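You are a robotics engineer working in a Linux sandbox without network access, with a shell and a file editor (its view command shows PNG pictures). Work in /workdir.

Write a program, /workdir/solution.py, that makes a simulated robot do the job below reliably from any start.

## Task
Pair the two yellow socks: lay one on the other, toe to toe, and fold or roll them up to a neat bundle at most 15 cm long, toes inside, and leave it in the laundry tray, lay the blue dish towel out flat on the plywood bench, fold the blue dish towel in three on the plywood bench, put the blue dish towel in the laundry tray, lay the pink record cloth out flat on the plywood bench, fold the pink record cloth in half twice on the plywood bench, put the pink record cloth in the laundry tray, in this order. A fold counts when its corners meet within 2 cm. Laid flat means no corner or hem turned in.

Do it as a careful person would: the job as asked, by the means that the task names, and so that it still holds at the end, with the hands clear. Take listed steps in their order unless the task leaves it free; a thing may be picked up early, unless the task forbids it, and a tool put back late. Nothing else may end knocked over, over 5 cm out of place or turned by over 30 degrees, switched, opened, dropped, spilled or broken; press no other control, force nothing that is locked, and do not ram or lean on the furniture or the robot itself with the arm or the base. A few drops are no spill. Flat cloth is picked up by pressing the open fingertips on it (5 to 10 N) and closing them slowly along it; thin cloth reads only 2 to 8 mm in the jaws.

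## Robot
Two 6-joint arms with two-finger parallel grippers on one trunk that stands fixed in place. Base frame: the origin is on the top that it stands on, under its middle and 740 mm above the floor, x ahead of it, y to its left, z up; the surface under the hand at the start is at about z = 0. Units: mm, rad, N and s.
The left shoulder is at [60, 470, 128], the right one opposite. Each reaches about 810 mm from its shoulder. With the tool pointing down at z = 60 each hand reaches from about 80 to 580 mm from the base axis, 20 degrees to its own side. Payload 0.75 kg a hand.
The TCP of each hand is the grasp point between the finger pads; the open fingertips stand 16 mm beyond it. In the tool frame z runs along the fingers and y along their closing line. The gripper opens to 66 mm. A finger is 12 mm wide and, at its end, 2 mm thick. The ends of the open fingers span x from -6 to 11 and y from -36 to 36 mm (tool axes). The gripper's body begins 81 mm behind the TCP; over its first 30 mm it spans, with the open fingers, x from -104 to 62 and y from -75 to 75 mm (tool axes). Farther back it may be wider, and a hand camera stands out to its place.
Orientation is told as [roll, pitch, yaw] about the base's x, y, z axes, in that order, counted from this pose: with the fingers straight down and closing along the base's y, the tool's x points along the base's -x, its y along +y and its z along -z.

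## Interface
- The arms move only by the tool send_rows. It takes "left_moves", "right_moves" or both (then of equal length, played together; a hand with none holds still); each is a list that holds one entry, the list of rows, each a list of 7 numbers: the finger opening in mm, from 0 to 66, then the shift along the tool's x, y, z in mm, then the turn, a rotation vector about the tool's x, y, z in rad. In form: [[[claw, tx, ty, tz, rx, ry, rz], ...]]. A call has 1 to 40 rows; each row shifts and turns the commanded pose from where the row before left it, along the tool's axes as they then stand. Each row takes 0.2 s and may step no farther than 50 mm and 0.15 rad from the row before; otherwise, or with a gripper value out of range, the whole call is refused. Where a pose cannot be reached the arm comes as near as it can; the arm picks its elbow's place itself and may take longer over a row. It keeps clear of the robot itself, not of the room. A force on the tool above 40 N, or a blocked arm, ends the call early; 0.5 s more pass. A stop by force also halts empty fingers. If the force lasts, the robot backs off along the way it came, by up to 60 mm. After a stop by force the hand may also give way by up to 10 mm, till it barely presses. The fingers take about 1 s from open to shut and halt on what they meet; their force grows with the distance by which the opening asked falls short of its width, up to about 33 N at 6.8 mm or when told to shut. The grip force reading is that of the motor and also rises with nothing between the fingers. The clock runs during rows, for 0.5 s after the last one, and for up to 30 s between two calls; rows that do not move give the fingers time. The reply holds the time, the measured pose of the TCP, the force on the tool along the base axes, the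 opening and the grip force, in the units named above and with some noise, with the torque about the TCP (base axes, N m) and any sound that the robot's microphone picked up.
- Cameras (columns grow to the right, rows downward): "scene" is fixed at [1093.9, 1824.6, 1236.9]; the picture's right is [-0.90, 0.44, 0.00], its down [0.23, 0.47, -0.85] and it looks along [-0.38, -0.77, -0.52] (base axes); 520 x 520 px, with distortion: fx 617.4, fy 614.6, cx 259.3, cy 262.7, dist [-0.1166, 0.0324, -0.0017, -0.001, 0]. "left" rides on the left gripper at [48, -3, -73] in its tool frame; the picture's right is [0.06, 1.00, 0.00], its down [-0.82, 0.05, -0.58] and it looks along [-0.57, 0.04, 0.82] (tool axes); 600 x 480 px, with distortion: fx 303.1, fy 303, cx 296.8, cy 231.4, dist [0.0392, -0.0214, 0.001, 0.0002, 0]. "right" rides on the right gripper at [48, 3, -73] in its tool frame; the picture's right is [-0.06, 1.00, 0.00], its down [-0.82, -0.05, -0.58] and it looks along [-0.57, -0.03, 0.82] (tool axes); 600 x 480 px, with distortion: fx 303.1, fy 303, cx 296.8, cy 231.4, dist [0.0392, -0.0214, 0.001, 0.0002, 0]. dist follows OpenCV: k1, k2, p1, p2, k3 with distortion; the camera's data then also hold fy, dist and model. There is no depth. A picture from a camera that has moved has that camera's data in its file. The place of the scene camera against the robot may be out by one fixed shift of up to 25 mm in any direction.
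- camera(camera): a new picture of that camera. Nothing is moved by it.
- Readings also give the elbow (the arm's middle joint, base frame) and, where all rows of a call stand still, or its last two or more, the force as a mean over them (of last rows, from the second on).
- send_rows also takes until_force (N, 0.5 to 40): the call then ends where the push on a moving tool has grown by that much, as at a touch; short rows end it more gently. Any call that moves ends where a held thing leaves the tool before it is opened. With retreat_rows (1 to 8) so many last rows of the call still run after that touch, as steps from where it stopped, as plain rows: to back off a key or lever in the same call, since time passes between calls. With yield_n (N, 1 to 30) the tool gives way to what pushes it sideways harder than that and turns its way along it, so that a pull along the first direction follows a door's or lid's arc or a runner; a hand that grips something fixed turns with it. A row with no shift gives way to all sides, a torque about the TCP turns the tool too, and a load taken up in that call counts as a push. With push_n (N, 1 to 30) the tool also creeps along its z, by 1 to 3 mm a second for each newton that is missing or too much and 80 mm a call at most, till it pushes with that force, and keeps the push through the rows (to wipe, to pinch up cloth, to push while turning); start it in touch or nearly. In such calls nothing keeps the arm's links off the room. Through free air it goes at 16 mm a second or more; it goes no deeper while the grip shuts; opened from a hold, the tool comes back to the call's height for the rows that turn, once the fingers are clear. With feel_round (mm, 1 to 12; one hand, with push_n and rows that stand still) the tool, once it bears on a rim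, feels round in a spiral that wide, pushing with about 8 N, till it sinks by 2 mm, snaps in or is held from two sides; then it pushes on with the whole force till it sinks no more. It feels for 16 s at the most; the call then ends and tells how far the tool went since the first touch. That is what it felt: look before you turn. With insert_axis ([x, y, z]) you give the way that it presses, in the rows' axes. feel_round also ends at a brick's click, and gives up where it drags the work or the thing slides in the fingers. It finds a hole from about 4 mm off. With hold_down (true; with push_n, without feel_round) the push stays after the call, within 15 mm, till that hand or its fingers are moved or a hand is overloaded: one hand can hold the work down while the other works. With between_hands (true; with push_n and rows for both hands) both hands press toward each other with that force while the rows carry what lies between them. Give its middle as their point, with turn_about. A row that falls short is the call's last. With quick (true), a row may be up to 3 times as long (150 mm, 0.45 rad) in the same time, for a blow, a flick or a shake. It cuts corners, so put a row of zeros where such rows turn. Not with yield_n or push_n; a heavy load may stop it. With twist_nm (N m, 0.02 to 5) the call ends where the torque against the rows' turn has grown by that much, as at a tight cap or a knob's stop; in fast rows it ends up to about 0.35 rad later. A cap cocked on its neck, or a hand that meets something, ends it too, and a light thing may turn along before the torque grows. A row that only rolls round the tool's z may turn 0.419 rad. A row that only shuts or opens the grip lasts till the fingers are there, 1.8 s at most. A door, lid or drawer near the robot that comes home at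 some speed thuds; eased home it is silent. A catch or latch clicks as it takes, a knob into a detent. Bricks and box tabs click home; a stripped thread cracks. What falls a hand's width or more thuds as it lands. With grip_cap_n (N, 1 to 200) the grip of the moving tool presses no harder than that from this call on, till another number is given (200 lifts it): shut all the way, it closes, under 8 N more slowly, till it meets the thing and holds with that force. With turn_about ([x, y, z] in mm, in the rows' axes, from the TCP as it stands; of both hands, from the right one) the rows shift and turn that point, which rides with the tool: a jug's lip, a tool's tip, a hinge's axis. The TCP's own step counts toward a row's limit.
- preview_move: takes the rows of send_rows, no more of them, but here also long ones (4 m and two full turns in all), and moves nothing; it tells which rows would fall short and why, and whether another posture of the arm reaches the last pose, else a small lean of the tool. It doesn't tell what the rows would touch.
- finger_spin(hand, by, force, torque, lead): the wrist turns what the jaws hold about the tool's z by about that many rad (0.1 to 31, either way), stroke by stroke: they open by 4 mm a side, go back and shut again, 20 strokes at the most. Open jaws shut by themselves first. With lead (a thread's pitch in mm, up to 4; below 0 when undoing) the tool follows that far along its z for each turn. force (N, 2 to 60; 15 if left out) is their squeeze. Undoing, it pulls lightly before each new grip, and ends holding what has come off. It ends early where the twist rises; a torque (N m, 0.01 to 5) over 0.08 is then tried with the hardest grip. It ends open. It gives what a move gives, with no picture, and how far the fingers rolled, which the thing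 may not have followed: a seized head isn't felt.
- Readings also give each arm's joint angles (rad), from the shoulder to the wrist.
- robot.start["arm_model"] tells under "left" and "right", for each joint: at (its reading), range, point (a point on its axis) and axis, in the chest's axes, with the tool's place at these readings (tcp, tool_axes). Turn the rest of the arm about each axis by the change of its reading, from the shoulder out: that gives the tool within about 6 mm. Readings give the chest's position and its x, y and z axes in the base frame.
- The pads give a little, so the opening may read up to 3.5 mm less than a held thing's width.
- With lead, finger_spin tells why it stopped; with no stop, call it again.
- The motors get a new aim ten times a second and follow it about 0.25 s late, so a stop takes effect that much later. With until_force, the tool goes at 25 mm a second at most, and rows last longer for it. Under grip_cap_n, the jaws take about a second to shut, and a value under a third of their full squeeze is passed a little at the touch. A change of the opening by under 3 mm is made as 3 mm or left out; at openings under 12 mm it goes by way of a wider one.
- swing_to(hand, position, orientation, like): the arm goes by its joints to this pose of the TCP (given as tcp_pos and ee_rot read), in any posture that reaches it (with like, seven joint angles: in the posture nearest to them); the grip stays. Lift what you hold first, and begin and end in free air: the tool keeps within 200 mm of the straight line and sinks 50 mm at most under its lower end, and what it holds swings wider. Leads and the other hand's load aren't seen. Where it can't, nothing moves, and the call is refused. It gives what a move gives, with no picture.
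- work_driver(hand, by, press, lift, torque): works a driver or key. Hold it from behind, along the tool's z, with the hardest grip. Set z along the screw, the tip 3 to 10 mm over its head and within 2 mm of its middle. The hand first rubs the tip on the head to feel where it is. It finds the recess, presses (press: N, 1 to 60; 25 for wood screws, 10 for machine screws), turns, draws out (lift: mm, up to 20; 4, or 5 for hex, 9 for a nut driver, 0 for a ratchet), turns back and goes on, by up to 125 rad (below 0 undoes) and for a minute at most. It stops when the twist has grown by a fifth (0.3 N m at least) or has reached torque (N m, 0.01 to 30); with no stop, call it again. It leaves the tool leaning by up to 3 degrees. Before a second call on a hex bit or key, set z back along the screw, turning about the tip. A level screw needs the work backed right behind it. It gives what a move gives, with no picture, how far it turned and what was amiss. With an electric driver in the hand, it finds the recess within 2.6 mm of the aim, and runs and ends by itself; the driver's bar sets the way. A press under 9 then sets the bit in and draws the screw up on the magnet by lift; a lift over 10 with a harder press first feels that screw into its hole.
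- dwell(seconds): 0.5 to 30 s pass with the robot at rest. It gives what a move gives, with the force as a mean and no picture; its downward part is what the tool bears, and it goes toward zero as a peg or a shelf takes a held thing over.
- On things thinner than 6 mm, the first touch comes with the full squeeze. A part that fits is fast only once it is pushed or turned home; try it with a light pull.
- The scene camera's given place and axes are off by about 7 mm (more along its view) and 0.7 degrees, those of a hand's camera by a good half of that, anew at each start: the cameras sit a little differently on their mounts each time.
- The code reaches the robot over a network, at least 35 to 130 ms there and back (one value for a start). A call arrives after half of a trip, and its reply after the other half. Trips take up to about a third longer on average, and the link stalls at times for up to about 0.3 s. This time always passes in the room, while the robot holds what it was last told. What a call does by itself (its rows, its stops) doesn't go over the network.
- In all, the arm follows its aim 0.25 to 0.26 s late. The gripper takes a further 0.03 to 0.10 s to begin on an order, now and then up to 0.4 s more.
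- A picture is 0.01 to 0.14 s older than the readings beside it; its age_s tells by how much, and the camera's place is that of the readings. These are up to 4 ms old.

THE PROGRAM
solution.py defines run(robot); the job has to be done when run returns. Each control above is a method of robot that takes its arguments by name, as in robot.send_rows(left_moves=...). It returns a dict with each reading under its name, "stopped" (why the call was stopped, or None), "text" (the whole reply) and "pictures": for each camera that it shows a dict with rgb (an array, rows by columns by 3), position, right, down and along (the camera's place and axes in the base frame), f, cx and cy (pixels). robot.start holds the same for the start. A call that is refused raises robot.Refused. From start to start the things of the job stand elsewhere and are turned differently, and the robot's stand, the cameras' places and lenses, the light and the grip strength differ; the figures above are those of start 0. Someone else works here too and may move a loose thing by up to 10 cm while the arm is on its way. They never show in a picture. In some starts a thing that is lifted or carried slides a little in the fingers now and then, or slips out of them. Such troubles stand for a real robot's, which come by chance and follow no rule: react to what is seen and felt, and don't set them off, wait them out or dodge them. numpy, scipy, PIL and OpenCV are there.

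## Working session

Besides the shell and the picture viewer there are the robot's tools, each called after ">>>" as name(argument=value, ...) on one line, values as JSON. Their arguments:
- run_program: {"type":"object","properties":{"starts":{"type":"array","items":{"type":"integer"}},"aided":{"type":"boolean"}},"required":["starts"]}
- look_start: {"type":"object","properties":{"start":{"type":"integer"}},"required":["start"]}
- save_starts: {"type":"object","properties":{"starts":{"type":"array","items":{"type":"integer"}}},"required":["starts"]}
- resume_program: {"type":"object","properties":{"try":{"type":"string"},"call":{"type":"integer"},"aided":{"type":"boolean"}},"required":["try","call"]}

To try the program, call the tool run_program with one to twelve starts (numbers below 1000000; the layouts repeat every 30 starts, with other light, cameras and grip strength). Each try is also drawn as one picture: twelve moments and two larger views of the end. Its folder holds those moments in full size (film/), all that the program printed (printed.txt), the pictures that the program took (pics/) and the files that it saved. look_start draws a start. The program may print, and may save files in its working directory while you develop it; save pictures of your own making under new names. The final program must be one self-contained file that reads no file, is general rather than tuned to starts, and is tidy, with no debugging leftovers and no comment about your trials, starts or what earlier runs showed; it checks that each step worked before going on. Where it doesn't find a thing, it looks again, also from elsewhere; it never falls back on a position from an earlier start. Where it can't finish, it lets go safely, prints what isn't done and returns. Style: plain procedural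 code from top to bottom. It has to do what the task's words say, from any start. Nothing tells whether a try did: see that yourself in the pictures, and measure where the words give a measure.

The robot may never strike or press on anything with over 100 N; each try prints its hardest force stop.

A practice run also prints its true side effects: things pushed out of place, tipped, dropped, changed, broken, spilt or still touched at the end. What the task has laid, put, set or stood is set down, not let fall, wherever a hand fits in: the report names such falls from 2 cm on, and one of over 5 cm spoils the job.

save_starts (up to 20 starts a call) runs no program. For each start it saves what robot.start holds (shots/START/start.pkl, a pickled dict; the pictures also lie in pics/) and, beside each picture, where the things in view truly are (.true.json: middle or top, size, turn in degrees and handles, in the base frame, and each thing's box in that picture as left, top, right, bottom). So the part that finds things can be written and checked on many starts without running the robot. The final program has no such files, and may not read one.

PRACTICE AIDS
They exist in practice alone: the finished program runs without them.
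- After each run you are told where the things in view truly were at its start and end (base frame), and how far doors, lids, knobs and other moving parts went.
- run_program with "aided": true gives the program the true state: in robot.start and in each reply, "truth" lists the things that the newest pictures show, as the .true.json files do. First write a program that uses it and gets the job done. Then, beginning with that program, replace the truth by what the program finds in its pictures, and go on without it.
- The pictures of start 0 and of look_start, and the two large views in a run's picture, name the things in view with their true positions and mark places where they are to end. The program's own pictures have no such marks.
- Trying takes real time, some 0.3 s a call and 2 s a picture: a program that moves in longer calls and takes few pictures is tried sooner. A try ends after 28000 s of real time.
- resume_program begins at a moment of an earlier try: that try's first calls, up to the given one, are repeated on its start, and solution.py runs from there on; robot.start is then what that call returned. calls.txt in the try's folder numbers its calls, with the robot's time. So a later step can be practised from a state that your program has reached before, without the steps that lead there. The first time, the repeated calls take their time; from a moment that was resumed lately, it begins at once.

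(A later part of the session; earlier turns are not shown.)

```bash
cd /workdir/dev; cat d_see.py; cat f_sock.py
```

```text
# ---------------------------------------------------------------- seeing things on the bench

CELL = 2.0
ORIGIN = vec(-40, -600)
GRID = np.stack(np.meshgrid(np.arange(410) * CELL + ORIGIN[0], np.arange(650) * CELL + ORIGIN[1], indexing='ij'), -1)


def cell_of(xy):
    index = np.round((np.asarray(xy)[..., :2] - ORIGIN) / CELL).astype(int)
    return np.clip(index[..., 0], 0, GRID.shape[0] - 1), np.clip(index[..., 1], 0, GRID.shape[1] - 1)


def warped(pic, height):
    """A picture as seen from above on a level plane, and how well each cell is seen."""
    u, v = project(pic, np.dstack([GRID, np.full(GRID.shape[:2], height)]))
    rgb = cv2.remap(cv2.GaussianBlur(pic['rgb'].astype(np.float32), (0, 0), 0.7), u, v, cv2.INTER_LINEAR) + 2
    room = cv2.distanceTransform(np.pad(S['free'][pic['hand']][1:-1, 1:-1], 1), cv2.DIST_L2, 3)
    place = camera_pose(pic)[0]
    far = ((GRID - place[:2]) ** 2).sum(-1) + (place[2] - height) ** 2
    return rgb, np.minimum(cv2.remap(room, u, v, cv2.INTER_LINEAR) / 25, 1) ** 2 * (300 * place[2] / far) ** 4


def learn_bench(pics):
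    """Notes the tint of the bench in each camera, against which all colours are judged, and how far it reaches."""
    S['wood'] = {}
    middle = (np.abs(GRID - [350, -50]) < [200, 280]).all(-1)
    for hand in HANDS:
        views = [warped(p, 0) for p in pics if p['hand'] == hand]
        rgb = np.concatenate([view[middle & (weight > 0)] for view, weight in views])
        S['wood'][hand] = np.median(np.log(rgb[:, ::2] / rgb[:, 1:2]), 0)
    wood = ndimage.binary_opening(top_view(pics, 'wood', 0.0)[0], iterations=5)
    hull = cv2.convexHull(np.argwhere(wood)[:, ::-1].astype(np.int32))
    S['bench'] = cv2.fillConvexPoly(np.zeros(wood.shape, np.uint8), hull, 1) > 0
    for hand in HANDS:
        S['bench'] &= np.linalg.norm(GRID - S['shoulder'][hand][:2], axis=-1) > 130


def likeness(rgb, hand, colour):
    """Above zero where the colour is seen."""
    red, blue = np.moveaxis(np.log(rgb[..., ::2] / rgb[..., 1:2]) - S['wood'][hand], -1, 0)
    if colour == 'yellow':
        score = np.minimum(-blue - 0.23, 0.45 - np.abs(red - 0.1))
    elif colour == 'blue':
        score = np.minimum(-red - 0.15, blue - 0.39)
    elif colour == 'pink':
        score = np.minimum(red + 0.6 * blue - 0.28, np.minimum(red, blue - 0.05))
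    elif colour == 'wood':
        score = np.minimum(0.12 - np.abs(red), 0.14 - np.abs(blue))
    else:
        score = np.minimum(np.minimum(0.17 - np.abs(blue - 0.31), 0.16 - np.abs(red + 0.16)), rgb[..., 1] / 80 - 1)
    return np.clip(score, -0.15, 0.15)


def top_view(pics, colour, height):
    """Where on the bench the pictures show a colour, and where they show anything."""
    total, sure = np.zeros((2, *GRID.shape[:2]))
    for pic in pics:
        rgb, weight = warped(pic, height)
        seen = weight > 0
        score, bright = likeness(rgb[seen], pic['hand'], colour), rgb[seen].max(-1)
        weight = weight[seen] * ((bright > 62) | ((bright > 28) & (score > 0.1)))
        total[seen] += weight * score
        sure[seen] += weight
    known = sure > 1e-5
    score = cv2.GaussianBlur(np.where(known, total / (sure + 1e-12), -0.05), (0, 0), 0.8)
    return ndimage.binary_opening(score > 0), known


def shape_of(mask, known):
    """The outline of a patch, counterclockwise with a point every 2 mm, and which of it is truly seen."""
    line = max(cv2.findContours(mask.astype(np.uint8), cv2.RETR_EXTERNAL, cv2.CHAIN_APPROX_NONE)[0], key=len)[:, 0, ::-1]
    line = ndimage.gaussian_filter1d(line * CELL + ORIGIN, 1.0, axis=0, mode='wrap')
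    if cross(line, np.roll(line, -1, 0)).sum() < 0:
        line = line[::-1]
    closed = np.vstack([line, line[:1]])
    run = np.r_[0, np.cumsum(np.linalg.norm(np.diff(closed, axis=0), axis=1))]
    line = np.stack([np.interp(np.arange(0, run[-1], 2.0), run, closed[:, k]) for k in (0, 1)], 1)
    hidden = ndimage.binary_dilation(ndimage.binary_opening(~known & ~mask, iterations=2), iterations=4)
    return dict(mask=mask, known=known, line=line, seen=~hidden[cell_of(line)],
                area=mask.sum() * CELL ** 2, centre=GRID[mask].mean(0))


def patches(pics, colour, height):
    """The patches of a colour on the bench, the largest first."""
    mask, known = top_view(pics, colour, height)
    mask = ndimage.binary_fill_holes(mask)
    labels, count = ndimage.label(mask)
    sizes = np.bincount(labels.ravel(), minlength=count + 1)[1:] * CELL ** 2
    shapes = [shape_of(labels == k + 1, known) for k in np.argsort(-sizes) if sizes[k] > 3000]
    return [dict(s, colour=colour, height=height, all=mask, window=40) for s in shapes if S['bench'][cell_of(s['centre'])]]


def line_through(points):
    """The middle and direction (first point toward last) of a line fit, and the largest miss."""
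    middle = points.mean(0)
    way = np.linalg.svd(points - middle, full_matrices=False)[2][0]
    way = way * np.sign(way @ (points[-1] - points[0]))
    return middle, way, float(np.abs(cross(points - middle, way)).max())


def corners_of(shape):
    """The points where an outline turns sharply; the lower its flaw, the more one is like a cloth's corner."""
    line, count = shape['line'], len(shape['line'])
    before, after = line - np.roll(line, 12, 0), np.roll(line, -12, 0) - line
    turn = np.arctan2(cross(before, after), (before * after).sum(1))
    found = []
    for i in np.nonzero((turn > 0.7) & (turn == ndimage.maximum_filter1d(turn, 25, mode='wrap')))[0]:
        (a, back, rough_a), (b, ahead, rough_b) = (line_through(line[(i + s * np.arange(4, 21)) % count]) for s in (-1, 1))
        angle = np.arctan2(cross(ahead, back), ahead @ back) % (2 * np.pi)
        meet = a + back * cross(b - a, ahead) / cross(back, ahead) if 0.3 < angle < 2.8 else line[i]
        blunt = np.linalg.norm(line - meet, axis=1).min()
        found.append(dict(at=meet if blunt < 7 else line[i], index=i, hems=(ahead, back), inward=unit(ahead + back), angle=angle,
                          flaw=abs(angle - np.pi / 2) / 0.25 + max(blunt - 3, 0) / 3 + (rough_a + rough_b) / 4))
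    return found


def axis_of(shape, way):
    """Of the four directions along the smallest rectangle round an outline, the nearest to `way`."""
    slant = np.radians(cv2.minAreaRect(shape['line'].astype(np.float32))[2])
    return heading(angle_of(way) + wrap(4 * (slant - angle_of(way))) / 4)


def box_of(shape, way):
    """A four-sided fit to an outline: box[i, j] is the corner at end i along `way` and on side j across it."""
    line, ahead = shape['line'], axis_of(shape, way)
    local = line @ np.c_[ahead, across(ahead)]
    low, high = local.min(0), local.max(0)
    local = (2 * local - low - high) / (high - low)
    sides = {}
    for axis in (0, 1):
        for end in (0, 1):
            on_side = (np.abs(local[:, 1 - axis]) < 0.72) & (local[:, axis] * (2 * end - 1) > 0)
            fit = cv2.fitLine(line[on_side].astype(np.float32), cv2.DIST_L1, 0, 0.01, 0.01).ravel().astype(float)
            sides[axis, end] = fit[2:], fit[:2]
    box = np.zeros((2, 2, 2))
    for i, j in np.ndindex(2, 2):
        (a, u), (b, v) = sides[0, i], sides[1, j]
        box[i, j] = a + u * cross(b - a, v) / cross(u, v)
    return box


def boxed(shape, box):
    """A patch whose outline is taken to be just its box."""
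    corners = box.reshape(4, 2)[[0, 2, 3, 1]]
    inside = np.all([cross(b - a, GRID - a) > 0 for a, b in zip(corners, np.roll(corners, -1, 0))], 0)
    return dict(shape, all=inside, window=85)


def dent(shape, at):
    """How far a patch falls short of a place."""
    return 0.0 if shape['mask'][cell_of(at)] else np.linalg.norm(shape['line'] - at, axis=1).min()


def sides_of(box):
    """The two lengths and the two widths of a box."""
    return np.linalg.norm(box[1] - box[0], axis=1), np.linalg.norm(box[:, 1] - box[:, 0], axis=1)


def size_of(shape):
    """The width and the length of the smallest rectangle round an outline."""
    return np.sort(cv2.minAreaRect(shape['line'].astype(np.float32))[1])


def drift(shape, pic, at):
    """How far a picture shows the outline near a place from where it was; None if it is not there any more."""
    mask, known = top_view([pic], shape['colour'], shape['height'])
    mask = ndimage.binary_fill_holes(mask)
    i, j = cell_of(at)
    new, old = (np.pad((2.0 * m - 1) * k, size)[i:i + 2 * size + 1, j:j + 2 * size + 1].astype(np.float32)
                for m, k, size in ((mask, known, shape['window']), (shape['all'], 1, shape['window'] + 13)))
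    shifts = np.stack(np.mgrid[13:-14:-1, 13:-14:-1], -1) * CELL
    fit = cv2.matchTemplate(old, new, cv2.TM_CCORR) / max(np.abs(new).sum(), 1) - 1e-4 * (shifts ** 2).sum(-1)
    best = shifts[np.unravel_index(fit.argmax(), fit.shape)]
    log('    drift', pic['hand'], best, round(float(fit.max()), 2))  #DEV
    return best if fit.max() > 0.75 and norm(best) < 22 else None


def part_at(mask, seed):
    """The connected part of a mask that covers most of a region."""
    labels = ndimage.label(mask)[0]
    return labels == np.bincount(labels[seed], minlength=2)[1:].argmax() + 1


def corner_gap(pic, shape, corner, inward):
    """How far apart a close picture shows the corners of the layers at a corner of a folded cloth.

    Hems show as fine lines, so the top layer is what lies free of lines round the middle.
    """
    grey = np.log(pic['rgb'].sum(-1) + 6.0)
    xx, yy, xy = (ndimage.gaussian_filter(grey, 1.3, order) for order in ((0, 2), (2, 0), (1, 1)))
    local = np.stack(np.mgrid[-25:115, -60:61], -1).astype(float)
    middle = (np.abs(local - [100, 0]) < 20).all(-1)
    u, v = project(pic, np.dstack([corner + local @ np.array([inward, across(inward)]), np.full(middle.shape, shape['height'])]))
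    lines = cv2.remap(cv2.GaussianBlur(np.abs(xx + yy) + np.hypot(xx - yy, 2 * xy), (0, 0), 1.5), u, v, cv2.INTER_LINEAR)
    rgb = cv2.remap(cv2.GaussianBlur(pic['rgb'].astype(np.float32), (0, 0), 1.2), u, v, cv2.INTER_LINEAR) + 2
    cloth = part_at(ndimage.binary_opening((likeness(rgb, pic['hand'], shape['colour']) > 0) & (rgb.max(-1) > 45)), middle)
    top = part_at(ndimage.binary_opening(cloth & (lines < 2.1 * np.median(lines[middle])), iterations=3), middle)
    if not top.any():
        return np.inf
    tips = np.array([part[(part @ heading(slant)).argmin()] for part, slant in
                     ((local[top] - [7, 0], 0), (local[cloth], -0.55), (local[cloth], 0.55))])
    D['cg'] = rgb, cloth, top, tips  #DEV
    return np.linalg.norm(tips[:, None] - tips, axis=-1).max()


def right_edge(pics, x):
    """How far to the right the bench reaches about so far ahead."""
    wood = ndimage.binary_closing(top_view(pics, 'wood', 0.0)[0], iterations=2)
    (first, last), (_, inside) = cell_of([[x - 140, 0], [x + 140, -500]])
    runs = np.argmin(wood[first:last, inside::-1], axis=1)
    if (runs > 5).sum() < 20:
        raise GiveUp('the edge of the bench is not to be seen')
    return GRID[0, inside, 1] - (np.median(runs[runs > 5]) - 0.5) * CELL


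# ---------------------------------------------------------------- the tray

TRAY_SIZE, TRAY_FLOOR, TRAY_RIM = vec(350, 320), 4.0, 35.0


def beyond_rim(points, tray):
    """How far places lie outside a tray's rim; below zero inside it."""
    return (np.abs((points - tray['centre']) @ np.c_[tray['out'], tray['side']]) - TRAY_SIZE / 2).max(-1)


def fit_tray(pics):
    """Where an outline of the tray's size best parts white from wood; None if it fits nowhere.

    Of the tray's axes, `out` runs away from the robot and `side` to its left.
    """
    white = top_view(pics, 'white', TRAY_RIM)[0].astype(np.float32) - top_view(pics, 'wood', TRAY_RIM)[0]
    around = np.stack(np.mgrid[-125:126, -125:126], -1) * CELL
    best, most = None, 0.45
    for yaw in np.radians(np.arange(-30, 31)):
        tray = dict(centre=vec(0, 0), out=heading(yaw), side=across(heading(yaw)))
        gap = beyond_rim(around, tray)
        ring = -np.sign(gap) * np.maximum(22 - np.abs(gap), 0)
        fit = cv2.filter2D(white, -1, (ring / np.abs(ring).sum()).astype(np.float32), borderType=cv2.BORDER_CONSTANT)
        if fit.max() > most:
            best, most = dict(tray, centre=GRID[np.unravel_index(fit.argmax(), fit.shape)]), fit.max()
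    log('RES tray', best and (best['centre'], np.degrees(angle_of(best['out'])).round()), round(float(most), 2), truth('laundry')['centre'], truth('laundry')['yaw'])  #DEV
    return best


def in_tray(out, side):
    return S['tray']['centre'] + out * S['tray']['out'] + side * S['tray']['side']


def tray_edge():
    """How far to the left the bench is free of the tray."""
    return min(in_tray(end * TRAY_SIZE[0] / 2, -TRAY_SIZE[1] / 2)[1] for end in (-1, 1))


# ---------------------------------------------------------------- the socks

SOCK_DEPTH, PAIR_DEPTH, BUNDLE_DEPTH, SOCK_HEIGHT = 40.0, 46.0, 50.0, 5.0
NEAR_LANE, FAR_LANE = 175.0, 390.0


def find_socks(pics):
    """The socks, told apart even where they just touch; one patch only where they overlap."""
    found = find('yellow', pics, SOCK_HEIGHT, 2)
    if sum(s['area'] for s in found) < 30000 and len(found) == 1:
        found = find('yellow', survey(), SOCK_HEIGHT, 2)
    whole = found[0]
    room = ndimage.distance_transform_edt(whole['mask']) * CELL
    for waist in range(6, 34, 3) if len(found) == 1 and whole['area'] > 33000 else ():
        labels, count = ndimage.label(room > waist)
        cores = 1 + np.argsort(-np.bincount(labels.ravel())[1:])[:2]
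        if count > 1 and (labels == cores[1]).sum() > 30:
            first, second = (ndimage.distance_transform_edt(labels != k) for k in cores)
            return [{**whole, **shape_of(whole['mask'] & part, whole['known'])} for part in (first <= second, first > second)]
    return found


def ends_of(shape):
    """By hand, the end of a long thing on its side and the way from there into the thing; None for a heap."""
    line, body = shape['line'], GRID[shape['mask']]
    tips = [shape['centre']]
    for turn in range(3):
        tips.append(line[np.linalg.norm(line - tips[-1], axis=1).argmax()])
    if norm(tips[-1] - tips[-2]) < 260:
        return None
    ends = []
    for tip in sorted(tips[-2:], key=lambda p: -p[1]):
        near = body[np.linalg.norm(body - tip, axis=1) < 140]
        inward = unit(near.mean(0) - tip)
        for turn in range(3):
            along = near @ inward - (near @ inward).min()
            first, second = (near[np.abs(along - depth) < 18].mean(0) for depth in (36, 80))
            inward = unit(second - first)
        ends.append((first - (first @ inward - (near @ inward).min()) * inward, inward))
    return dict(zip(HANDS, ends))


def deep_in(end, depth):
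    return end[0] + depth * end[1], end[1]


def bend_of(shape):
    """The middle of a flat sock at its heel, and the way in which the heel juts out."""
    ends = ends_of(shape)
    normal = across(unit(ends['left'][0] - ends['right'][0]))
    off = (shape['line'] - ends['left'][0]) @ normal
    heel = np.abs(off).argmax()
    bulge = normal * np.sign(off[heel])
    return shape['line'][off * np.sign(off[heel]) > abs(off[heel]) - 6].mean(0) - 40 * bulge, bulge


def lies_across(sock):
    """Whether a sock lies stretched out from left to right."""
    ends = ends_of(sock)
    return bool(ends) and ends['left'][0][1] - ends['right'][0][1] > 265 and 18000 < sock['area'] < 34000


def is_flat(sock, slack=0.0):
    """Whether a sock lies stretched out from left to right, with no twist in it."""
    if not lies_across(sock) or sock['area'] < 23500 - 500 * slack:
        return False
    room = ndimage.distance_transform_edt(sock['mask']) * CELL
    labels = ndimage.label(room > 25 - slack)[0]
    cores = [set(labels[np.linalg.norm(GRID - deep_in(end, 55)[0], axis=-1) < 25]) - {0} for end in ends_of(sock).values()]
    return bool(cores[0] & cores[1])


def ribbing(pic, end):
    """How clearly a picture shows lengthwise ribs, about 8 mm apart, near the end of a sock."""
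    steps = np.arange(-32, 32) * 0.8
    along, over = np.meshgrid(*[np.fft.fftfreq(64, 0.8)] * 2, indexing='ij')
    ribs = (np.abs(np.hypot(along, over) - 0.125) < 0.03) & (np.abs(along) < 0.7 * np.abs(over))
    peaks = []
    for depth in (18, 32):
        flat = end[0] + (depth + steps[:, None, None]) * end[1] + steps[None, :, None] * across(end[1])
        u, v = project(pic, np.dstack([flat, np.full((64, 64), SOCK_HEIGHT)]))
        rgb = cv2.remap(pic['rgb'].astype(np.float32), u, v, cv2.INTER_LINEAR) + 2
        grey = np.log(rgb[..., :2].sum(-1))
        inside = ndimage.binary_erosion(likeness(cv2.GaussianBlur(rgb, (0, 0), 2), pic['hand'], 'yellow') > 0, iterations=3)
        fine = np.clip(grey - cv2.GaussianBlur(grey, (0, 0), 3), -0.05, 0.05) * inside
        peaks.append(np.abs(np.fft.fft2(fine * np.outer(np.hanning(64), np.hanning(64))))[ribs].max())
    return max(peaks)


def toe_hand(sock):
    """The hand on whose side the toe lies: the other end shows the ribs of the cuff."""
    ends = ends_of(sock)
    views = stances({h: deep_in(end, 25) for h, end in ends.items()}, dict.fromkeys(HANDS, 0.0))
    ribs = {pic['hand']: ribbing(pic, ends[pic['hand']]) for pic in look({h: backed(p, 150) for h, p in views.items()})}
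    t = min(D['truth']['yellow sock'], key=lambda t: norm(xy(t['centre']) - sock['centre']))  #DEV
    log('RES ribs', {h: round(float(v), 1) for h, v in ribs.items()}, 'true toe', min(HANDS, key=lambda h: norm(ends[h][0] - xy(t['own_corners'][0]))))  #DEV
    return min(ribs, key=ribs.get)


def cuff_of(sock):
    """The end of a sock that shows the ribs of the cuff, however it lies; None if none does."""
    if ends_of(sock):
        return ends_of(sock)[other(toe_hand(sock))]
    pic, line = look_at(sock['centre'])[0], sock['line']
    ends = np.array([(line[i], across(unit(line[(i + 8) % len(line)] - line[i - 8]))) for i in range(0, len(line), 5)])
    ribs = ndimage.uniform_filter1d([ribbing(pic, end) for end in ends], 5, mode='wrap')
    at, inward = ndimage.uniform_filter1d(ends, 5, axis=0, mode='wrap')[ribs.argmax()]
    log('RES cuff', at, inward, ribs.max().round(1), np.median(ribs).round(1))  #DEV
    return (at, unit(inward)) if ribs.max() > 8.5 else None


def move_sock(sock, goals, bulge, z):
    """Lifts a sock by both ends and lays them on the goals, turning it over if its heel should jut the other way."""
    ends = ends_of(sock)
    over = np.pi * np.sign(bulge[0]) * (bend_of(sock)[1] @ bulge < 0)
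    turns = {h: wrap(angle_of(goals[h][1]) - angle_of(ends[h][1])) - SIDE[h] * over for h in HANDS}
    grips = {h: off_rim(deep_in(ends[h], SOCK_DEPTH), 58) for h in HANDS}
    if None in grips.values():
        trail_sock(sock, FAR_LANE, 'left')
        return False
    if not take(sock, grips, turns, 58, top=15):
        return False
    depths = {h: norm(grips[h][0] - ends[h][0]) for h in HANDS}
    places = {h: moved_to(h, deep_in(goals[h], depths[h])[0], z, turns[h]) for h in HANDS}

    def stage(off, height):
        return {h: raised(shifted(p, off * bulge), z + height) for h, p in places.items()}
    legs = [{**stage(off, height), 'speed': 150} for off, height in ((85, 100), (50, 55), (8, 16))]
    if not set_down(hoist(stage(100, 140)) + [{'rows': 2}] + legs, places, 34):
        return False
    stroke({h: deep_in(goals[h], depths[h] + 15) for h in HANDS}, z)
    return True


def trail_sock(sock, lane, side, shun=None):
    """Draws a sock out along a lane toward a hand's side: by its cuff, or by a tip away from the places to shun."""
    cuff = cuff_of(sock) if shun is None else None
    grip = cuff and off_rim(deep_in(cuff, SOCK_DEPTH))
    if not grip or min(effort(h, grip) for h in HANDS) == np.inf:
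        grip = best_tip(sock, HANDS, shun or ())[1]
    hand = 'left' if effort('left', grip) < 2 else handier(grip)
    goal = vec(lane, SIDE[side] * (min(215, tray_edge() - 40) if hand == side else 145))
    trail(sock, hand, grip, goal, vec(0, 385 * SIDE[side]), 315)
    return goal


def gap_between(a, b):
    """How far each cell of the second patch lies from the first."""
    return ndimage.distance_transform_edt(~a['mask'])[b['mask']] * CELL


def stack_socks(pics):
    """Lays one sock flat in the middle of the bench and the other on it, toe to toe; returns the pair and its toe side."""
    toe, last, slack = None, vec(0, 0), 0.0
    for attempt in attempts(24):
        socks = sorted(find_socks(pics), key=lambda s: (is_flat(s, slack) and s['centre'][0] > NEAR_LANE + 60, s['centre'][0]))
        base, second = socks[-1], socks[0]
        shun = [last] if attempt % 4 == 3 else None
        note(f"socks {[(int(s['area']), is_flat(s, slack), s['centre'].round(0).tolist()) for s in socks]} toe {toe}", 'sock')  #DEV
        if len(socks) == 1:
            lane = FAR_LANE if base['line'][:, 0].min() < NEAR_LANE + 30 else NEAR_LANE
            toe, last = None, trail_sock(base, lane, 'left', [last])
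        elif not is_flat(base, slack):
            toe, last, slack = None, trail_sock(base, FAR_LANE, 'left', shun), slack + 2
        else:
            toe = toe or toe_hand(base)
            ends, (bend, bulge) = ends_of(base), bend_of(base)
            middle = (ends['left'][0] + ends['right'][0]) / 2
            turn = wrap(np.pi / 2 - angle_of(ends['left'][0] - ends['right'][0]))
            goal = vec(FAR_LANE - 40 * np.sign(bulge[0]), min(40 * SIDE[toe], tray_edge() - 225))
            if norm(goal - middle) + 100 * abs(turn) > (60 if gap_between(base, second).min() > 30 else 25):
                goals = {h: (goal + turned(at - middle, turn), turned(inward, turn)) for h, (at, inward) in ends.items()}
                toe = toe if move_sock(base, goals, turned(bulge, turn), 8) else None
            elif not lies_across(second) or toe_hand(second) != toe:
                last = trail_sock(second, NEAR_LANE, other(toe), shun)
            elif move_sock(second, ends, bulge, 12):
                pair = find('yellow', overview(), 8.0)[0]
                note(f"paired {pair['area']} {base['area']} {(gap_between(base, pair) > 22).sum() * 4}", 'sock')  #DEV
                if lies_on(pair, base):
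                    return pair, toe
                toe = None
        pics = overview(60)
    raise GiveUp('the socks do not lie on each other')


def lies_on(pair, base):
    """Whether two socks together cover little more than the lower one did."""
    return ends_of(pair) is not None and (gap_between(base, pair) > 22).sum() * CELL ** 2 < 600


def fold_socks(pair, toe):
    """Folds the feet onto the legs and the cuffs over the feet; returns the bundle, or what came of it."""
    for attempt in range(4):
        ends = ends_of(pair)
        if not ends:
            break
        grip, cuff = deep_in(ends[toe], PAIR_DEPTH), ends[other(toe)][0]
        leg = unit(cuff - bend_of(pair)[0])
        turn = wrap(angle_of(leg) - angle_of(grip[1]))
        if take(pair, {toe: grip}, {toe: turn}, 64, 15, 4.0):
            flip({toe: moved_to(toe, cuff - (PAIR_DEPTH + 40) * leg, 20, turn)}, 40)
        pair = find('yellow', overview(), 14.0)[0]
        note(f"foot folded {size_of(pair)}", 'sock')  #DEV
    for attempt in range(4):
        width, length = size_of(pair)
        if not (width < 125 and 175 < length < 255):
            break
        grip, behind = end_grip(pair, -leg, PAIR_DEPTH)
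        hand = other(toe)
        if take(pair, {hand: grip}, {hand: 0.0}, 64, 25, 4.0):
            goal = grip[0] + (behind - PAIR_DEPTH + 18) * grip[1]
            if flip({hand: moved_to(hand, goal, 28)}, 40):
                stroke({hand: (goal - 18 * grip[1], -grip[1])}, 30)
        pair = find('yellow', overview(), 22.0)[0]
        note(f"bundle {size_of(pair)}", 'sock')  #DEV
    return pair


def is_bundle(shape):
    width, length = size_of(shape)
    return width < 122 and length < 140 and np.linalg.norm(shape['line'][:, None] - shape['line'], axis=-1).max() < 152


def put_in_tray(bundle):
    """Takes the bundle by its left end and lays it in the far left corner of the tray; returns it anew."""
    find_tray(tray_pictures())
    way = S['tray']['side']
    for attempt in range(4):
        grip, behind = end_grip(bundle, vec(0, -1), BUNDLE_DEPTH)
        turn = wrap(angle_of(-way) - angle_of(grip[1]))
        if take(bundle, {'left': grip}, {'left': turn}, OPEN, 45, 15.0):
            goal = in_tray(92, 92) + (behind - BUNDLE_DEPTH) / 2 * way
            spread({'left': leaning_back('left', moved_to('left', goal, TRAY_FLOOR + 19.5, turn), way)}, 110 * way, behind + 20, 60)
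            pics = tray_pictures()
            find_tray(pics)
            return find('yellow', pics, bundle['height'] + TRAY_FLOOR)[0]
        bundle = find('yellow', look_at(bundle['centre']), bundle['height'])[0]
    return bundle


def pair_socks(pics):
    """Makes a bundle of the socks and puts it in the tray; begins anew where a step comes out badly."""
    for attempt in attempts(6):
        pair, toe = stack_socks(pics)
        bundle = fold_socks(pair, toe)
        if is_bundle(bundle):
            bundle = put_in_tray(bundle)
            note(f"in tray {size_of(bundle)} {beyond_rim(bundle['line'], S['tray']).max():.0f}", 'sock')  #DEV
            if is_bundle(bundle) and lies_in_tray(bundle):
                return
        pics = survey()
    raise GiveUp('the socks do not stay in a bundle')
```

```bash
cd /workdir/dev; cat f5.py; echo; cat t5.py; echo; grep -h "RES pinch 44.0 1[01]" ../runs/04[0-3]_*/log.txt | cut -c1-330 | head -70
```

```text
"""f5.py RUN: ridge pinches of the pink cloth: aim, asymmetry when held, outcome"""
import re,glob,sys,numpy as np,ast
def cs(l):
    m=re.search(r'view (\d+) t (\S+) (\[\[.*?\]\]) open (\S+) top (\S+)',l); return m and np.array(ast.literal_eval(m.group(3)))
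def hands(l): return {m[0]:np.array(m[1].split(),float) for m in re.findall(r'\| ([lr]) \[([^\]]*)\]',l)}
for R in sys.argv[1:]:
  for d in sorted(glob.glob('/workdir/runs/%s_start*'%R),key=lambda d:int(d.split('start')[1])):
    L=open(d+'/log.txt').read().split('\n'); flat=None
    for i,l in enumerate(L):
        w=l.split()
        if not l.startswith('RES'): continue
        if w[1] in('skew','flatten'): flat=cs(l); n=0; pr={}; up={}; op={}; held=None; lay=None
        if w[1]=='pinch' and w[2]=='44.0' and flat is not None:
            n+=1
            for h,p in hands(L[i-2]).items(): pr.setdefault(h,p)
            up.update(hands(L[i-1]))
            for h,o in re.findall(r"'([lr])\w+': '[^']*-> (\S+?)/",l): op[h]=op.get(h,'')+o+' '
        if w[1]=='fold' and flat is not None and 'here {' in l: held=cs(l); bx=np.array(ast.literal_eval(l.split('fold ')[1].split(' here')[0])); v=re.search(r'view (\d+)',l).group(1)
        if w[1]=='laid': lay=cs(l)
        if w[1]=='size' and flat is not None and held is not None:
            c0=flat; c=cs(l); flat=None
            if max(np.linalg.norm(a-b) for a in c0 for b in c0)>420 or len(pr)<2 or len(up)<2: continue
            m=c0.mean(0); o=[]; way=np.sign(bx[2,0]-bx[0,0])
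            for h in 'lr':
                a,b=[[j for j in range(4) if ((c0[j,0]-m[0])*way>0)==lead and (c0[j,1]>m[1])==(h=='l')][0] for lead in (0,1)]
                ax=(c0[b]-c0[a])[:2]; ax=ax/np.linalg.norm(ax)
                o.append('%s aim%+3.0f z%2d,%2d op %-8s held %3.0f %3.0f d%+3.0f -> top long %+3.0f dy%+3.0f'%(h,(pr[h][:2]-(c0[a]+c0[b])[:2]/2)@ax,c0[a,2],c0[b,2],op[h],(up[h][:2]-held[a,:2])@ax,(held[b,:2]-up[h][:2])@ax,(2*up[h][:2]-held[a,:2]-held[b,:2])@ax,(c[b,0]-c[a,0])*way,c[a,1]-c[b,1]))
            print(d.split('/')[-1].replace('_start',':'),v,'A' if way>0 else 'T',' | '.join(o))

"""t5.py RUN: ridge pinches of the towel: aim, distance of the top hem when held, outcome"""
import re,glob,sys,numpy as np,ast
def cs(l):
    m=re.search(r'view (\d+) t (\S+) (\[\[.*?\]\]) open (\S+) top (\S+)',l); return m and np.array(ast.literal_eval(m.group(3)))
def hands(l): return {m[0]:np.array(m[1].split(),float) for m in re.findall(r'\| ([lr]) \[([^\]]*)\]',l)}
for R in sys.argv[1:]:
  for d in sorted(glob.glob('/workdir/runs/%s_start*'%R),key=lambda d:int(d.split('start')[1])):
    L=open(d+'/log.txt').read().split('\n'); flat=None
    for i,l in enumerate(L):
        w=l.split()
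        if not l.startswith('RES'): continue
        if w[1] in('skew','flatten'): flat=cs(l); pr={}; up={}; op={}; held=None; dn=None
        if w[1]=='pinch' and w[2]=='44.0' and flat is not None:
            for h,p in hands(L[i-2]).items(): pr.setdefault(h,p)
            up.update(hands(L[i-1]))
            for h,o in re.findall(r"'([lr])\w+': '[^']*-> (\S+?)/",l): op[h]=op.get(h,'')+o+' '
        if w[1]=='fold' and flat is not None and 'here {' in l: held=cs(l); bx=np.array(ast.literal_eval(l.split('fold ')[1].split(' here')[0])); v=re.search(r'view (\d+)',l).group(1)
        if w[1]=='down' and flat is not None and held is not None: dn=hands(L[i-1])
        if w[1]=='size' and flat is not None and held is not None:
            c0=flat; c=cs(l); flat=None
            if max(np.linalg.norm(a-b) for a in c0 for b in c0)<420 or len(pr)<2 or len(up)<2 or not dn: continue
            m=c0.mean(0); o=[]; way=np.sign(bx[2,0]-bx[0,0]); sides=np.array(ast.literal_eval(l.split('sides ')[1].split(' off')[0]))
            for k,h in enumerate('lr'):
                a,b=[[j for j in range(4) if ((c0[j,0]-m[0])*way>0)==lead and (c0[j,1]>m[1])==(h=='l')][0] for lead in (0,1)]
                ax=(c0[b]-c0[a])[:2]; ax=ax/np.linalg.norm(ax); nx=np.array([-ax[1],ax[0]])
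                o.append('%s aim %3.0f/%3.0f z%2d op %-4s held %3.0f slid%+3.0f put%+3.0f-> w %3.0f hems %3.0f dy%+3.0f'%(h,(pr[h][:2]-c0[a,:2])@ax,403-(c0[b,:2]-pr[h][:2])@ax,c0[a,2],op[h],(up[h][:2]-held[a,:2])@ax,(c[b,:2]-c0[b,:2])@ax,(dn[h][:2]-c[b,:2])@ax,sides[0][1-k],(c[b,:2]-c[a,:2])@ax,(c[b,:2]-c[a,:2])@nx))
            print(d.split('/')[-1].replace('_start',':'),v,'A' if way>0 else 'T',' | '.join(o))

RES pinch 44.0 11 0.0 {'left': 'err=[4. 0.] z=2 F=17.0 -> 2.3/21.2 lean=[ 0.   -0.18] roll=0.000', 'right': 'err=[ 1. -0.] z=4 F=14.0 -> 2.5/20.7 lean=[-0.    0.18] roll=0.000'}
RES pinch 44.0 11 0.0 {'left': 'err=[1. 0.] z=2 F=12.7 -> 2.5/19.8 lean=[-0.01 -0.18] roll=0.000', 'right': 'err=[ 3. -2.] z=3 F=12.9 -> 2.5/21.0 lean=[0.01 0.18] roll=0.000'}
RES pinch 44.0 11 0.0 {'left': 'err=[1. 1.] z=-1 F=15.7 -> 2.1/19.9 lean=[ 0.   -0.18] roll=0.000', 'right': 'err=[ 2. -2.] z=4 F=12.6 -> 1.8/30.9 lean=[-0.02  0.18] roll=0.020'}
RES pinch 44.0 11 0.0 {'left': 'err=[ 0. -1.] z=-1 F=13.4 -> 1.8/31.3 lean=[-0.02 -0.18] roll=0.000', 'right': 'err=[ 0. -2.] z=3 F=13.1 -> 2.3/3.5 lean=[-0.    0.18] roll=0.020'}
RES pinch 44.0 11 0.0 {'left': 'err=[1. 2.] z=4 F=16.1 -> 2.2/29.2 lean=[ 0.01 -0.18] roll=0.000', 'right': 'err=[1. 1.] z=3 F=14.7 -> 2.2/29.6 lean=[-0.01  0.18] roll=0.000'}
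RES pinch 44.0 11 0.0 {'left': 'err=[2. 1.] z=6 F=14.5 -> 2.1/28.9 lean=[-0.   -0.18] roll=0.000', 'right': 'err=[ 3. -1.] z=3 F=15.1 -> 1.8/28.0 lean=[0.   0.18] roll=0.000'}
RES pinch 44.0 11 0.0 {'left': 'err=[-1. -0.] z=6 F=14.8 -> 1.8/32.7 lean=[-0.   -0.18] roll=0.000', 'right': 'err=[1. 0.] z=3 F=14.2 -> 2.1/26.0 lean=[0.   0.18] roll=0.000'}
RES pinch 44.0 11 0.0 {'left': 'err=[ 2. -1.] z=2 F=15.7 -> 1.9/28.6 lean=[ 0.01 -0.18] roll=0.000', 'right': 'err=[ 2. -3.] z=2 F=14.4 -> 2.2/11.2 lean=[-0.01  0.18] roll=0.000'}
RES pinch 44.0 11 0.0 {'left': 'err=[4. 1.] z=2 F=14.9 -> 1.9/21.8 lean=[-0.   -0.18] roll=0.000', 'right': 'err=[5. 1.] z=3 F=16.4 -> 1.9/33.0 lean=[0.   0.18] roll=0.000'}
RES pinch 44.0 11 0.0 {'left': 'err=[ 1. -0.] z=3 F=15.0 -> 1.8/33.4 lean=[-0.   -0.18] roll=0.000', 'right': 'err=[3. 1.] z=2 F=15.5 -> 1.8/32.6 lean=[-0.02  0.18] roll=0.020'}
RES pinch 44.0 11 0.0 {'left': 'err=[ 2. -1.] z=1 F=16.6 -> 2.2/15.3 lean=[-0.01 -0.18] roll=0.000', 'right': 'err=[-0.  0.] z=-1 F=12.0 -> 2.0/5.3 lean=[0.01 0.18] roll=0.000'}
RES pinch 44.0 11 0.0 {'left': 'err=[ 2. -1.] z=1 F=15.0 -> 1.9/31.9 lean=[-0.01 -0.18] roll=0.000', 'right': 'err=[-0. -1.] z=-2 F=13.0 -> 2.2/7.6 lean=[0.01 0.18] roll=0.000'}
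RES pinch 44.0 11 0.0 {'left': 'err=[ 0. -1.] z=3 F=12.8 -> 2.2/33.1 lean=[-0.   -0.18] roll=0.000', 'right': 'err=[ 5. -1.] z=4 F=15.3 -> 2.4/32.7 lean=[0.   0.18] roll=0.000'}
RES pinch 44.0 11 0.0 {'left': 'err=[-0. -2.] z=8 F=13.8 -> 1.8/28.4 lean=[-0.01 -0.18] roll=0.000', 'right': 'err=[ 0. -0.] z=1 F=15.6 -> 2.1/28.4 lean=[0.01 0.18] roll=0.000'}
RES pinch 44.0 11 0.0 {'left': 'err=[ 0. -2.] z=8 F=16.2 -> 0.0/0.2 lean=[-0.01 -0.18] roll=0.000', 'right': 'err=[-1.  2.] z=2 F=16.2 -> 2.1/28.3 lean=[0.01 0.18] roll=0.000'}
RES pinch 44.0 11 0.0 {'left': 'err=[ 1. -0.] z=8 F=13.8 -> 2.1/27.8 lean=[-0.05 -0.18] roll=0.000'}
RES pinch 44.0 11 0.0 {'left': 'err=[1. 1.] z=5 F=15.1 -> 2.1/21.5 lean=[ 0.   -0.18] roll=0.000', 'right': 'err=[-0.  1.] z=-0 F=13.5 -> 2.1/21.4 lean=[-0.    0.18] roll=0.000'}
RES pinch 44.0 11 0.0 {'left': 'err=[0. 2.] z=2 F=13.3 -> 2.2/33.1 lean=[-0.01 -0.18] roll=0.000', 'right': 'err=[1. 1.] z=4 F=12.6 -> 2.5/32.8 lean=[0.01 0.18] roll=0.000'}
RES pinch 44.0 11 0.0 {'left': 'err=[ 2. -0.] z=1 F=13.9 -> 0.0/25.5 lean=[-0.03 -0.18] roll=0.000', 'right': 'err=[ 0. -2.] z=4 F=12.5 -> 2.0/33.4 lean=[0.03 0.18] roll=0.000'}
RES pinch 44.0 11 0.0 {'left': 'err=[ 4. -1.] z=1 F=11.4 -> 2.4/3.2 lean=[-0.07 -0.17] roll=0.000'}
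RES pinch 44.0 11 0.0 {'left': 'err=[3. 0.] z=1 F=14.1 -> 2.0/33.3 lean=[-0.03 -0.18] roll=-0.020', 'right': 'err=[0. 1.] z=3 F=14.1 -> 2.0/33.0 lean=[0.01 0.18] roll=0.000'}
RES pinch 44.0 11 0.0 {'left': 'err=[3. 1.] z=3 F=13.2 -> 2.2/31.5 lean=[-0.01 -0.18] roll=0.000', 'right': 'err=[ 5. -4.] z=4 F=15.2 -> 2.2/32.9 lean=[0.01 0.18] roll=0.000'}
RES pinch 44.0 11 0.0 {'left': 'err=[-1.  1.] z=3 F=15.8 -> 2.0/28.3 lean=[ 0.   -0.18] roll=0.000', 'right': 'err=[ 3. -0.] z=0 F=15.7 -> 1.7/10.4 lean=[-0.    0.18] roll=0.000'}
RES pinch 44.0 11 0.0 {'left': 'err=[ 3. -1.] z=2 F=18.7 -> 0.0/0.1 lean=[-0.03 -0.18] roll=0.000', 'right': 'err=[1. 1.] z=0 F=13.8 -> 2.0/33.3 lean=[0.03 0.18] roll=0.000'}
RES pinch 44.0 11 0.0 {'left': 'err=[1. 1.] z=3 F=15.0 -> 0.0/24.1 lean=[ 0.01 -0.18] roll=0.000'}
RES pinch 44.0 11 0.0 {'left': 'err=[ 1. -3.] z=2 F=16.2 -> 1.5/32.8 lean=[-0.06 -0.17] roll=0.000'}
RES pinch 44.0 11 0.0 {'left': 'err=[-2.  4.] z=0 F=13.1 -> 2.4/21.9 lean=[-0.02 -0.18] roll=0.000', 'right': 'err=[ 1. -1.] z=4 F=14.2 -> 0.0/15.4 lean=[0.02 0.18] roll=0.000'}
RES pinch 44.0 11 0.0 {'right': 'err=[ 2. -1.] z=4 F=13.8 -> 2.6/21.7 lean=[-0.02  0.18] roll=0.000'}
RES pinch 44.0 11 0.0 {'left': 'err=[ 1. -1.] z=5 F=13.2 -> 1.9/27.4 lean=[ 0.   -0.18] roll=0.000', 'right': 'err=[ 2. -0.] z=2 F=13.0 -> 1.9/26.9 lean=[-0.    0.18] roll=0.000'}
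RES pinch 44.0 11 0.0 {'left': 'err=[1. 1.] z=5 F=14.9 -> 0.0/21.1 lean=[-0.02 -0.18] roll=0.000', 'right': 'err=[ 3. -1.] z=1 F=13.5 -> 1.9/27.0 lean=[0.02 0.18] roll=0.000'}
RES pinch 44.0 11 0.0 {'left': 'err=[2. 2.] z=5 F=11.0 -> 1.9/27.1 lean=[-0.06 -0.17] roll=0.000'}
RES pinch 44.0 11 0.0 {'left': 'err=[ 0. -1.] z=5 F=16.3 -> 2.1/32.0 lean=[ 0.   -0.18] roll=0.000', 'right': 'err=[ 0. -3.] z=2 F=13.2 -> 1.8/31.8 lean=[-0.    0.18] roll=0.000'}
RES pinch 44.0 11 0.0 {'left': 'err=[-0. -1.] z=6 F=14.8 -> 0.0/24.9 lean=[ 0.02 -0.18] roll=0.020', 'right': 'err=[-0.  0.] z=3 F=13.0 -> 2.8/7.1 lean=[-0.    0.18] roll=0.000'}
RES pinch 44.0 11 0.0 {'left': 'err=[-0. -1.] z=5 F=12.0 -> 2.4/28.4 lean=[-0.02 -0.18] roll=0.020'}
RES pinch 44.0 11 0.0 {'left': 'err=[0. 2.] z=3 F=12.9 -> 2.0/32.8 lean=[ 0.03 -0.18] roll=0.000', 'right': 'err=[2. 1.] z=5 F=13.1 -> 2.0/29.9 lean=[-0.03  0.18] roll=0.000'}
RES pinch 44.0 11 0.0 {'left': 'err=[1. 1.] z=3 F=15.2 -> 2.2/21.1 lean=[ 0.   -0.18] roll=0.000', 'right': 'err=[-0. -0.] z=1 F=11.3 -> 0.0/15.5 lean=[-0.    0.18] roll=0.000'}
RES pinch 44.0 11 0.0 {'right': 'err=[2. 1.] z=2 F=12.7 -> 2.2/21.1 lean=[-0.04  0.18] roll=0.000'}
RES pinch 44.0 11 0.0 {'left': 'err=[ 2. -0.] z=4 F=16.9 -> 2.2/21.1 lean=[-0.   -0.18] roll=0.000', 'right': 'err=[3. 0.] z=2 F=12.3 -> 2.2/21.3 lean=[-0.02  0.18] roll=0.020'}
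RES pinch 44.0 11 0.0 {'left': 'err=[1. 1.] z=4 F=16.6 -> 1.7/26.2 lean=[-0.01 -0.18] roll=0.000', 'right': 'err=[2. 0.] z=6 F=15.9 -> 2.2/6.7 lean=[0.03 0.18] roll=-0.020'}
RES pinch 44.0 11 0.0 {'left': 'err=[0. 2.] z=2 F=11.0 -> 2.3/27.8 lean=[ 0.   -0.18] roll=0.000', 'right': 'err=[ 2. -2.] z=4 F=12.5 -> 2.3/28.0 lean=[-0.    0.18] roll=0.000'}
RES pinch 44.0 11 0.0 {'left': 'err=[2. 1.] z=1 F=15.2 -> 2.3/32.7 lean=[ 0.01 -0.18] roll=0.000', 'right': 'err=[ 2. -1.] z=3 F=14.8 -> 2.6/30.9 lean=[-0.01  0.18] roll=0.000'}
RES pinch 44.0 11 0.0 {'left': 'err=[-1. -0.] z=1 F=14.2 -> 2.3/32.5 lean=[-0.01 -0.18] roll=0.000', 'right': 'err=[ 1. -0.] z=3 F=13.3 -> 0.0/25.2 lean=[0.01 0.18] roll=0.000'}
RES pinch 44.0 11 0.0 {'right': 'err=[ 3. -1.] z=3 F=11.5 -> 1.8/28.3 lean=[-0.03  0.18] roll=0.000'}
RES pinch 44.0 11 0.0 {'left': 'err=[-2.  1.] z=1 F=13.9 -> 1.8/33.0 lean=[-0.01 -0.18] roll=0.000', 'right': 'err=[ 2. -3.] z=3 F=13.1 -> 2.3/32.9 lean=[-0.01  0.18] roll=0.020'}
RES pinch 44.0 11 0.0 {'left': 'err=[0. 0.] z=2 F=16.7 -> 1.9/32.9 lean=[ 0.   -0.18] roll=0.000', 'right': 'err=[ 3. -2.] z=2 F=14.8 -> 1.7/32.7 lean=[-0.    0.18] roll=0.000'}
RES pinch 44.0 11 0.0 {'left': 'err=[0. 1.] z=7 F=12.1 -> 2.4/33.0 lean=[-0.   -0.18] roll=0.000', 'right': 'err=[ 1. -2.] z=5 F=11.6 -> 2.4/32.5 lean=[0.   0.18] roll=0.000'}
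RES pinch 44.0 11 0.0 {'left': 'err=[ 0. -1.] z=7 F=15.4 -> 2.0/33.3 lean=[-0.01 -0.18] roll=0.000', 'right': 'err=[ 1. -4.] z=4 F=11.5 -> 2.4/33.3 lean=[0.01 0.18] roll=0.000'}
RES pinch 44.0 11 0.0 {'left': 'err=[1. 0.] z=5 F=11.2 -> 2.5/26.4 lean=[-0.   -0.18] roll=0.000', 'right': 'err=[ 0. -2.] z=3 F=14.3 -> 2.5/25.6 lean=[0.   0.18] roll=0.000'}
RES pinch 44.0 11 0.0 {'left': 'err=[-0. -0.] z=0 F=12.9 -> 2.0/3.4 lean=[ 0.01 -0.18] roll=0.000', 'right': 'err=[1. 1.] z=0 F=16.7 -> 2.3/10.3 lean=[-0.01  0.18] roll=0.000'}
RES pinch 44.0 11 0.0 {'left': 'err=[-0. -1.] z=0 F=15.3 -> 1.6/24.5 lean=[ 0.01 -0.18] roll=0.000', 'right': 'err=[2. 2.] z=1 F=19.6 -> 1.6/25.5 lean=[-0.01  0.18] roll=0.000'}
RES pinch 44.0 11 0.0 {'left': 'err=[ 0. -0.] z=-0 F=14.8 -> 1.6/25.7 lean=[-0.   -0.18] roll=0.000', 'right': 'err=[1. 2.] z=1 F=18.2 -> 2.0/24.8 lean=[0.   0.18] roll=0.000'}
RES pinch 44.0 11 0.0 {'left': 'err=[1. 1.] z=2 F=13.2 -> 0.0/18.1 lean=[ 0.03 -0.18] roll=0.020', 'right': 'err=[ 0. -1.] z=4 F=13.2 -> 2.5/22.8 lean=[-0.01  0.18] roll=0.000'}
RES pinch 44.0 11 0.0 {'left': 'err=[2. 1.] z=3 F=11.3 -> 2.5/22.3 lean=[-0.01 -0.18] roll=0.020'}
RES pinch 44.0 11 0.0 {'left': 'err=[ 2. -0.] z=3 F=18.2 -> 2.0/33.1 lean=[ 0.   -0.18] roll=-0.020', 'right': 'err=[0. 0.] z=3 F=14.2 -> 1.8/33.2 lean=[-0.02  0.18] roll=0.000'}
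RES pinch 44.0 11 0.0 {'left': 'err=[2. 1.] z=3 F=12.2 -> 2.0/25.8 lean=[-0.   -0.18] roll=-0.020', 'right': 'err=[ 2. -1.] z=3 F=13.0 -> 2.0/24.8 lean=[-0.02  0.18] roll=0.000'}
RES pinch 44.0 11 0.0 {'left': 'err=[ 0. -2.] z=4 F=15.3 -> 2.3/26.7 lean=[-0.01 -0.18] roll=0.000', 'right': 'err=[1. 0.] z=3 F=12.2 -> 2.3/23.6 lean=[0.01 0.18] roll=0.000'}
RES pinch 44.0 11 0.0 {'left': 'err=[ 3. -0.] z=4 F=12.9 -> 2.3/6.2 lean=[-0.   -0.18] roll=0.000', 'right': 'err=[ 3. -3.] z=5 F=14.0 -> 2.1/13.0 lean=[-0.02  0.18] roll=0.020'}
RES pinch 44.0 11 0.0 {'left': 'err=[2. 2.] z=4 F=15.6 -> 2.0/32.6 lean=[ 0.   -0.18] roll=0.000', 'right': 'err=[ 2. -0.] z=4 F=13.1 -> 1.6/32.9 lean=[-0.02  0.18] roll=0.020'}
RES pinch 44.0 11 0.0 {'left': 'err=[ 1. -2.] z=5 F=11.9 -> 1.8/30.4 lean=[-0.   -0.18] roll=-0.020', 'right': 'err=[-1. -1.] z=2 F=13.7 -> 1.8/26.0 lean=[-0.02  0.18] roll=0.000'}
RES pinch 44.0 11 0.0 {'left': 'err=[1. 1.] z=4 F=12.6 -> 1.9/29.9 lean=[-0.02 -0.18] roll=-0.020', 'right': 'err=[ 2. -1.] z=3 F=11.3 -> 2.0/5.4 lean=[-0.    0.18] roll=0.000'}
RES pinch 44.0 11 0.0 {'left': 'err=[2. 1.] z=4 F=14.2 -> 2.2/9.5 lean=[-0.01 -0.18] roll=-0.020', 'right': 'err=[3. 0.] z=2 F=15.9 -> 1.8/28.8 lean=[-0.01  0.18] roll=0.000'}
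RES pinch 44.0 11 0.0 {'left': 'err=[2. 1.] z=2 F=17.8 -> 1.8/33.0 lean=[ 0.   -0.18] roll=0.000', 'right': 'err=[ 2. -2.] z=3 F=15.8 -> 0.0/24.7 lean=[-0.    0.18] roll=0.000'}
RES pinch 44.0 11 0.0 {'right': 'err=[ 3. -1.] z=4 F=13.8 -> 0.0/26.1 lean=[0.04 0.18] roll=0.000'}
RES pinch 44.0 11 0.0 {'right': 'err=[ 2. -1.] z=2 F=14.7 -> 1.9/33.5 lean=[-0.04  0.18] roll=0.000'}
RES pinch 44.0 11 0.0 {'left': 'err=[3. 0.] z=1 F=14.3 -> 1.9/30.5 lean=[-0.03 -0.18] roll=-0.020', 'right': 'err=[3. 1.] z=3 F=12.3 -> 1.8/33.2 lean=[-0.01  0.18] roll=0.018'}
RES pinch 44.0 11 0.0 {'left': 'err=[ 1. -0.] z=1 F=13.0 -> 1.6/32.8 lean=[ 0.01 -0.18] roll=0.000', 'right': 'err=[-1. -1.] z=4 F=14.0 -> 1.2/33.1 lean=[-0.01  0.18] roll=0.000'}
RES pinch 44.0 11 0.0 {'left': 'err=[-1. -3.] z=2 F=15.6 -> 1.6/33.1 lean=[-0.   -0.18] roll=0.000', 'right': 'err=[1. 1.] z=4 F=14.5 -> 2.4/9.8 lean=[0.02 0.18] roll=-0.020'}
RES pinch 44.0 11 0.0 {'left': 'err=[ 1. -1.] z=4 F=15.3 -> 2.5/21.8 lean=[ 0.01 -0.18] roll=0.000', 'right': 'err=[2. 0.] z=4 F=14.2 -> 2.2/21.4 lean=[-0.01  0.18] roll=0.000'}
RES pinch 44.0 11 0.0 {'left': 'err=[1. 1.] z=1 F=15.7 -> 1.7/33.4 lean=[ 0.   -0.18] roll=0.000', 'right': 'err=[0. 1.] z=2 F=14.6 -> 2.0/33.0 lean=[-0.02  0.18] roll=0.020'}
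RES pinch 44.0 11 0.0 {'left': 'err=[2. 2.] z=3 F=12.4 -> 2.6/33.2 lean=[ 0.01 -0.18] roll=0.000', 'right': 'err=[ 2. -1.] z=4 F=15.1 -> 2.2/32.8 lean=[-0.01  0.18] roll=0.000'}
```

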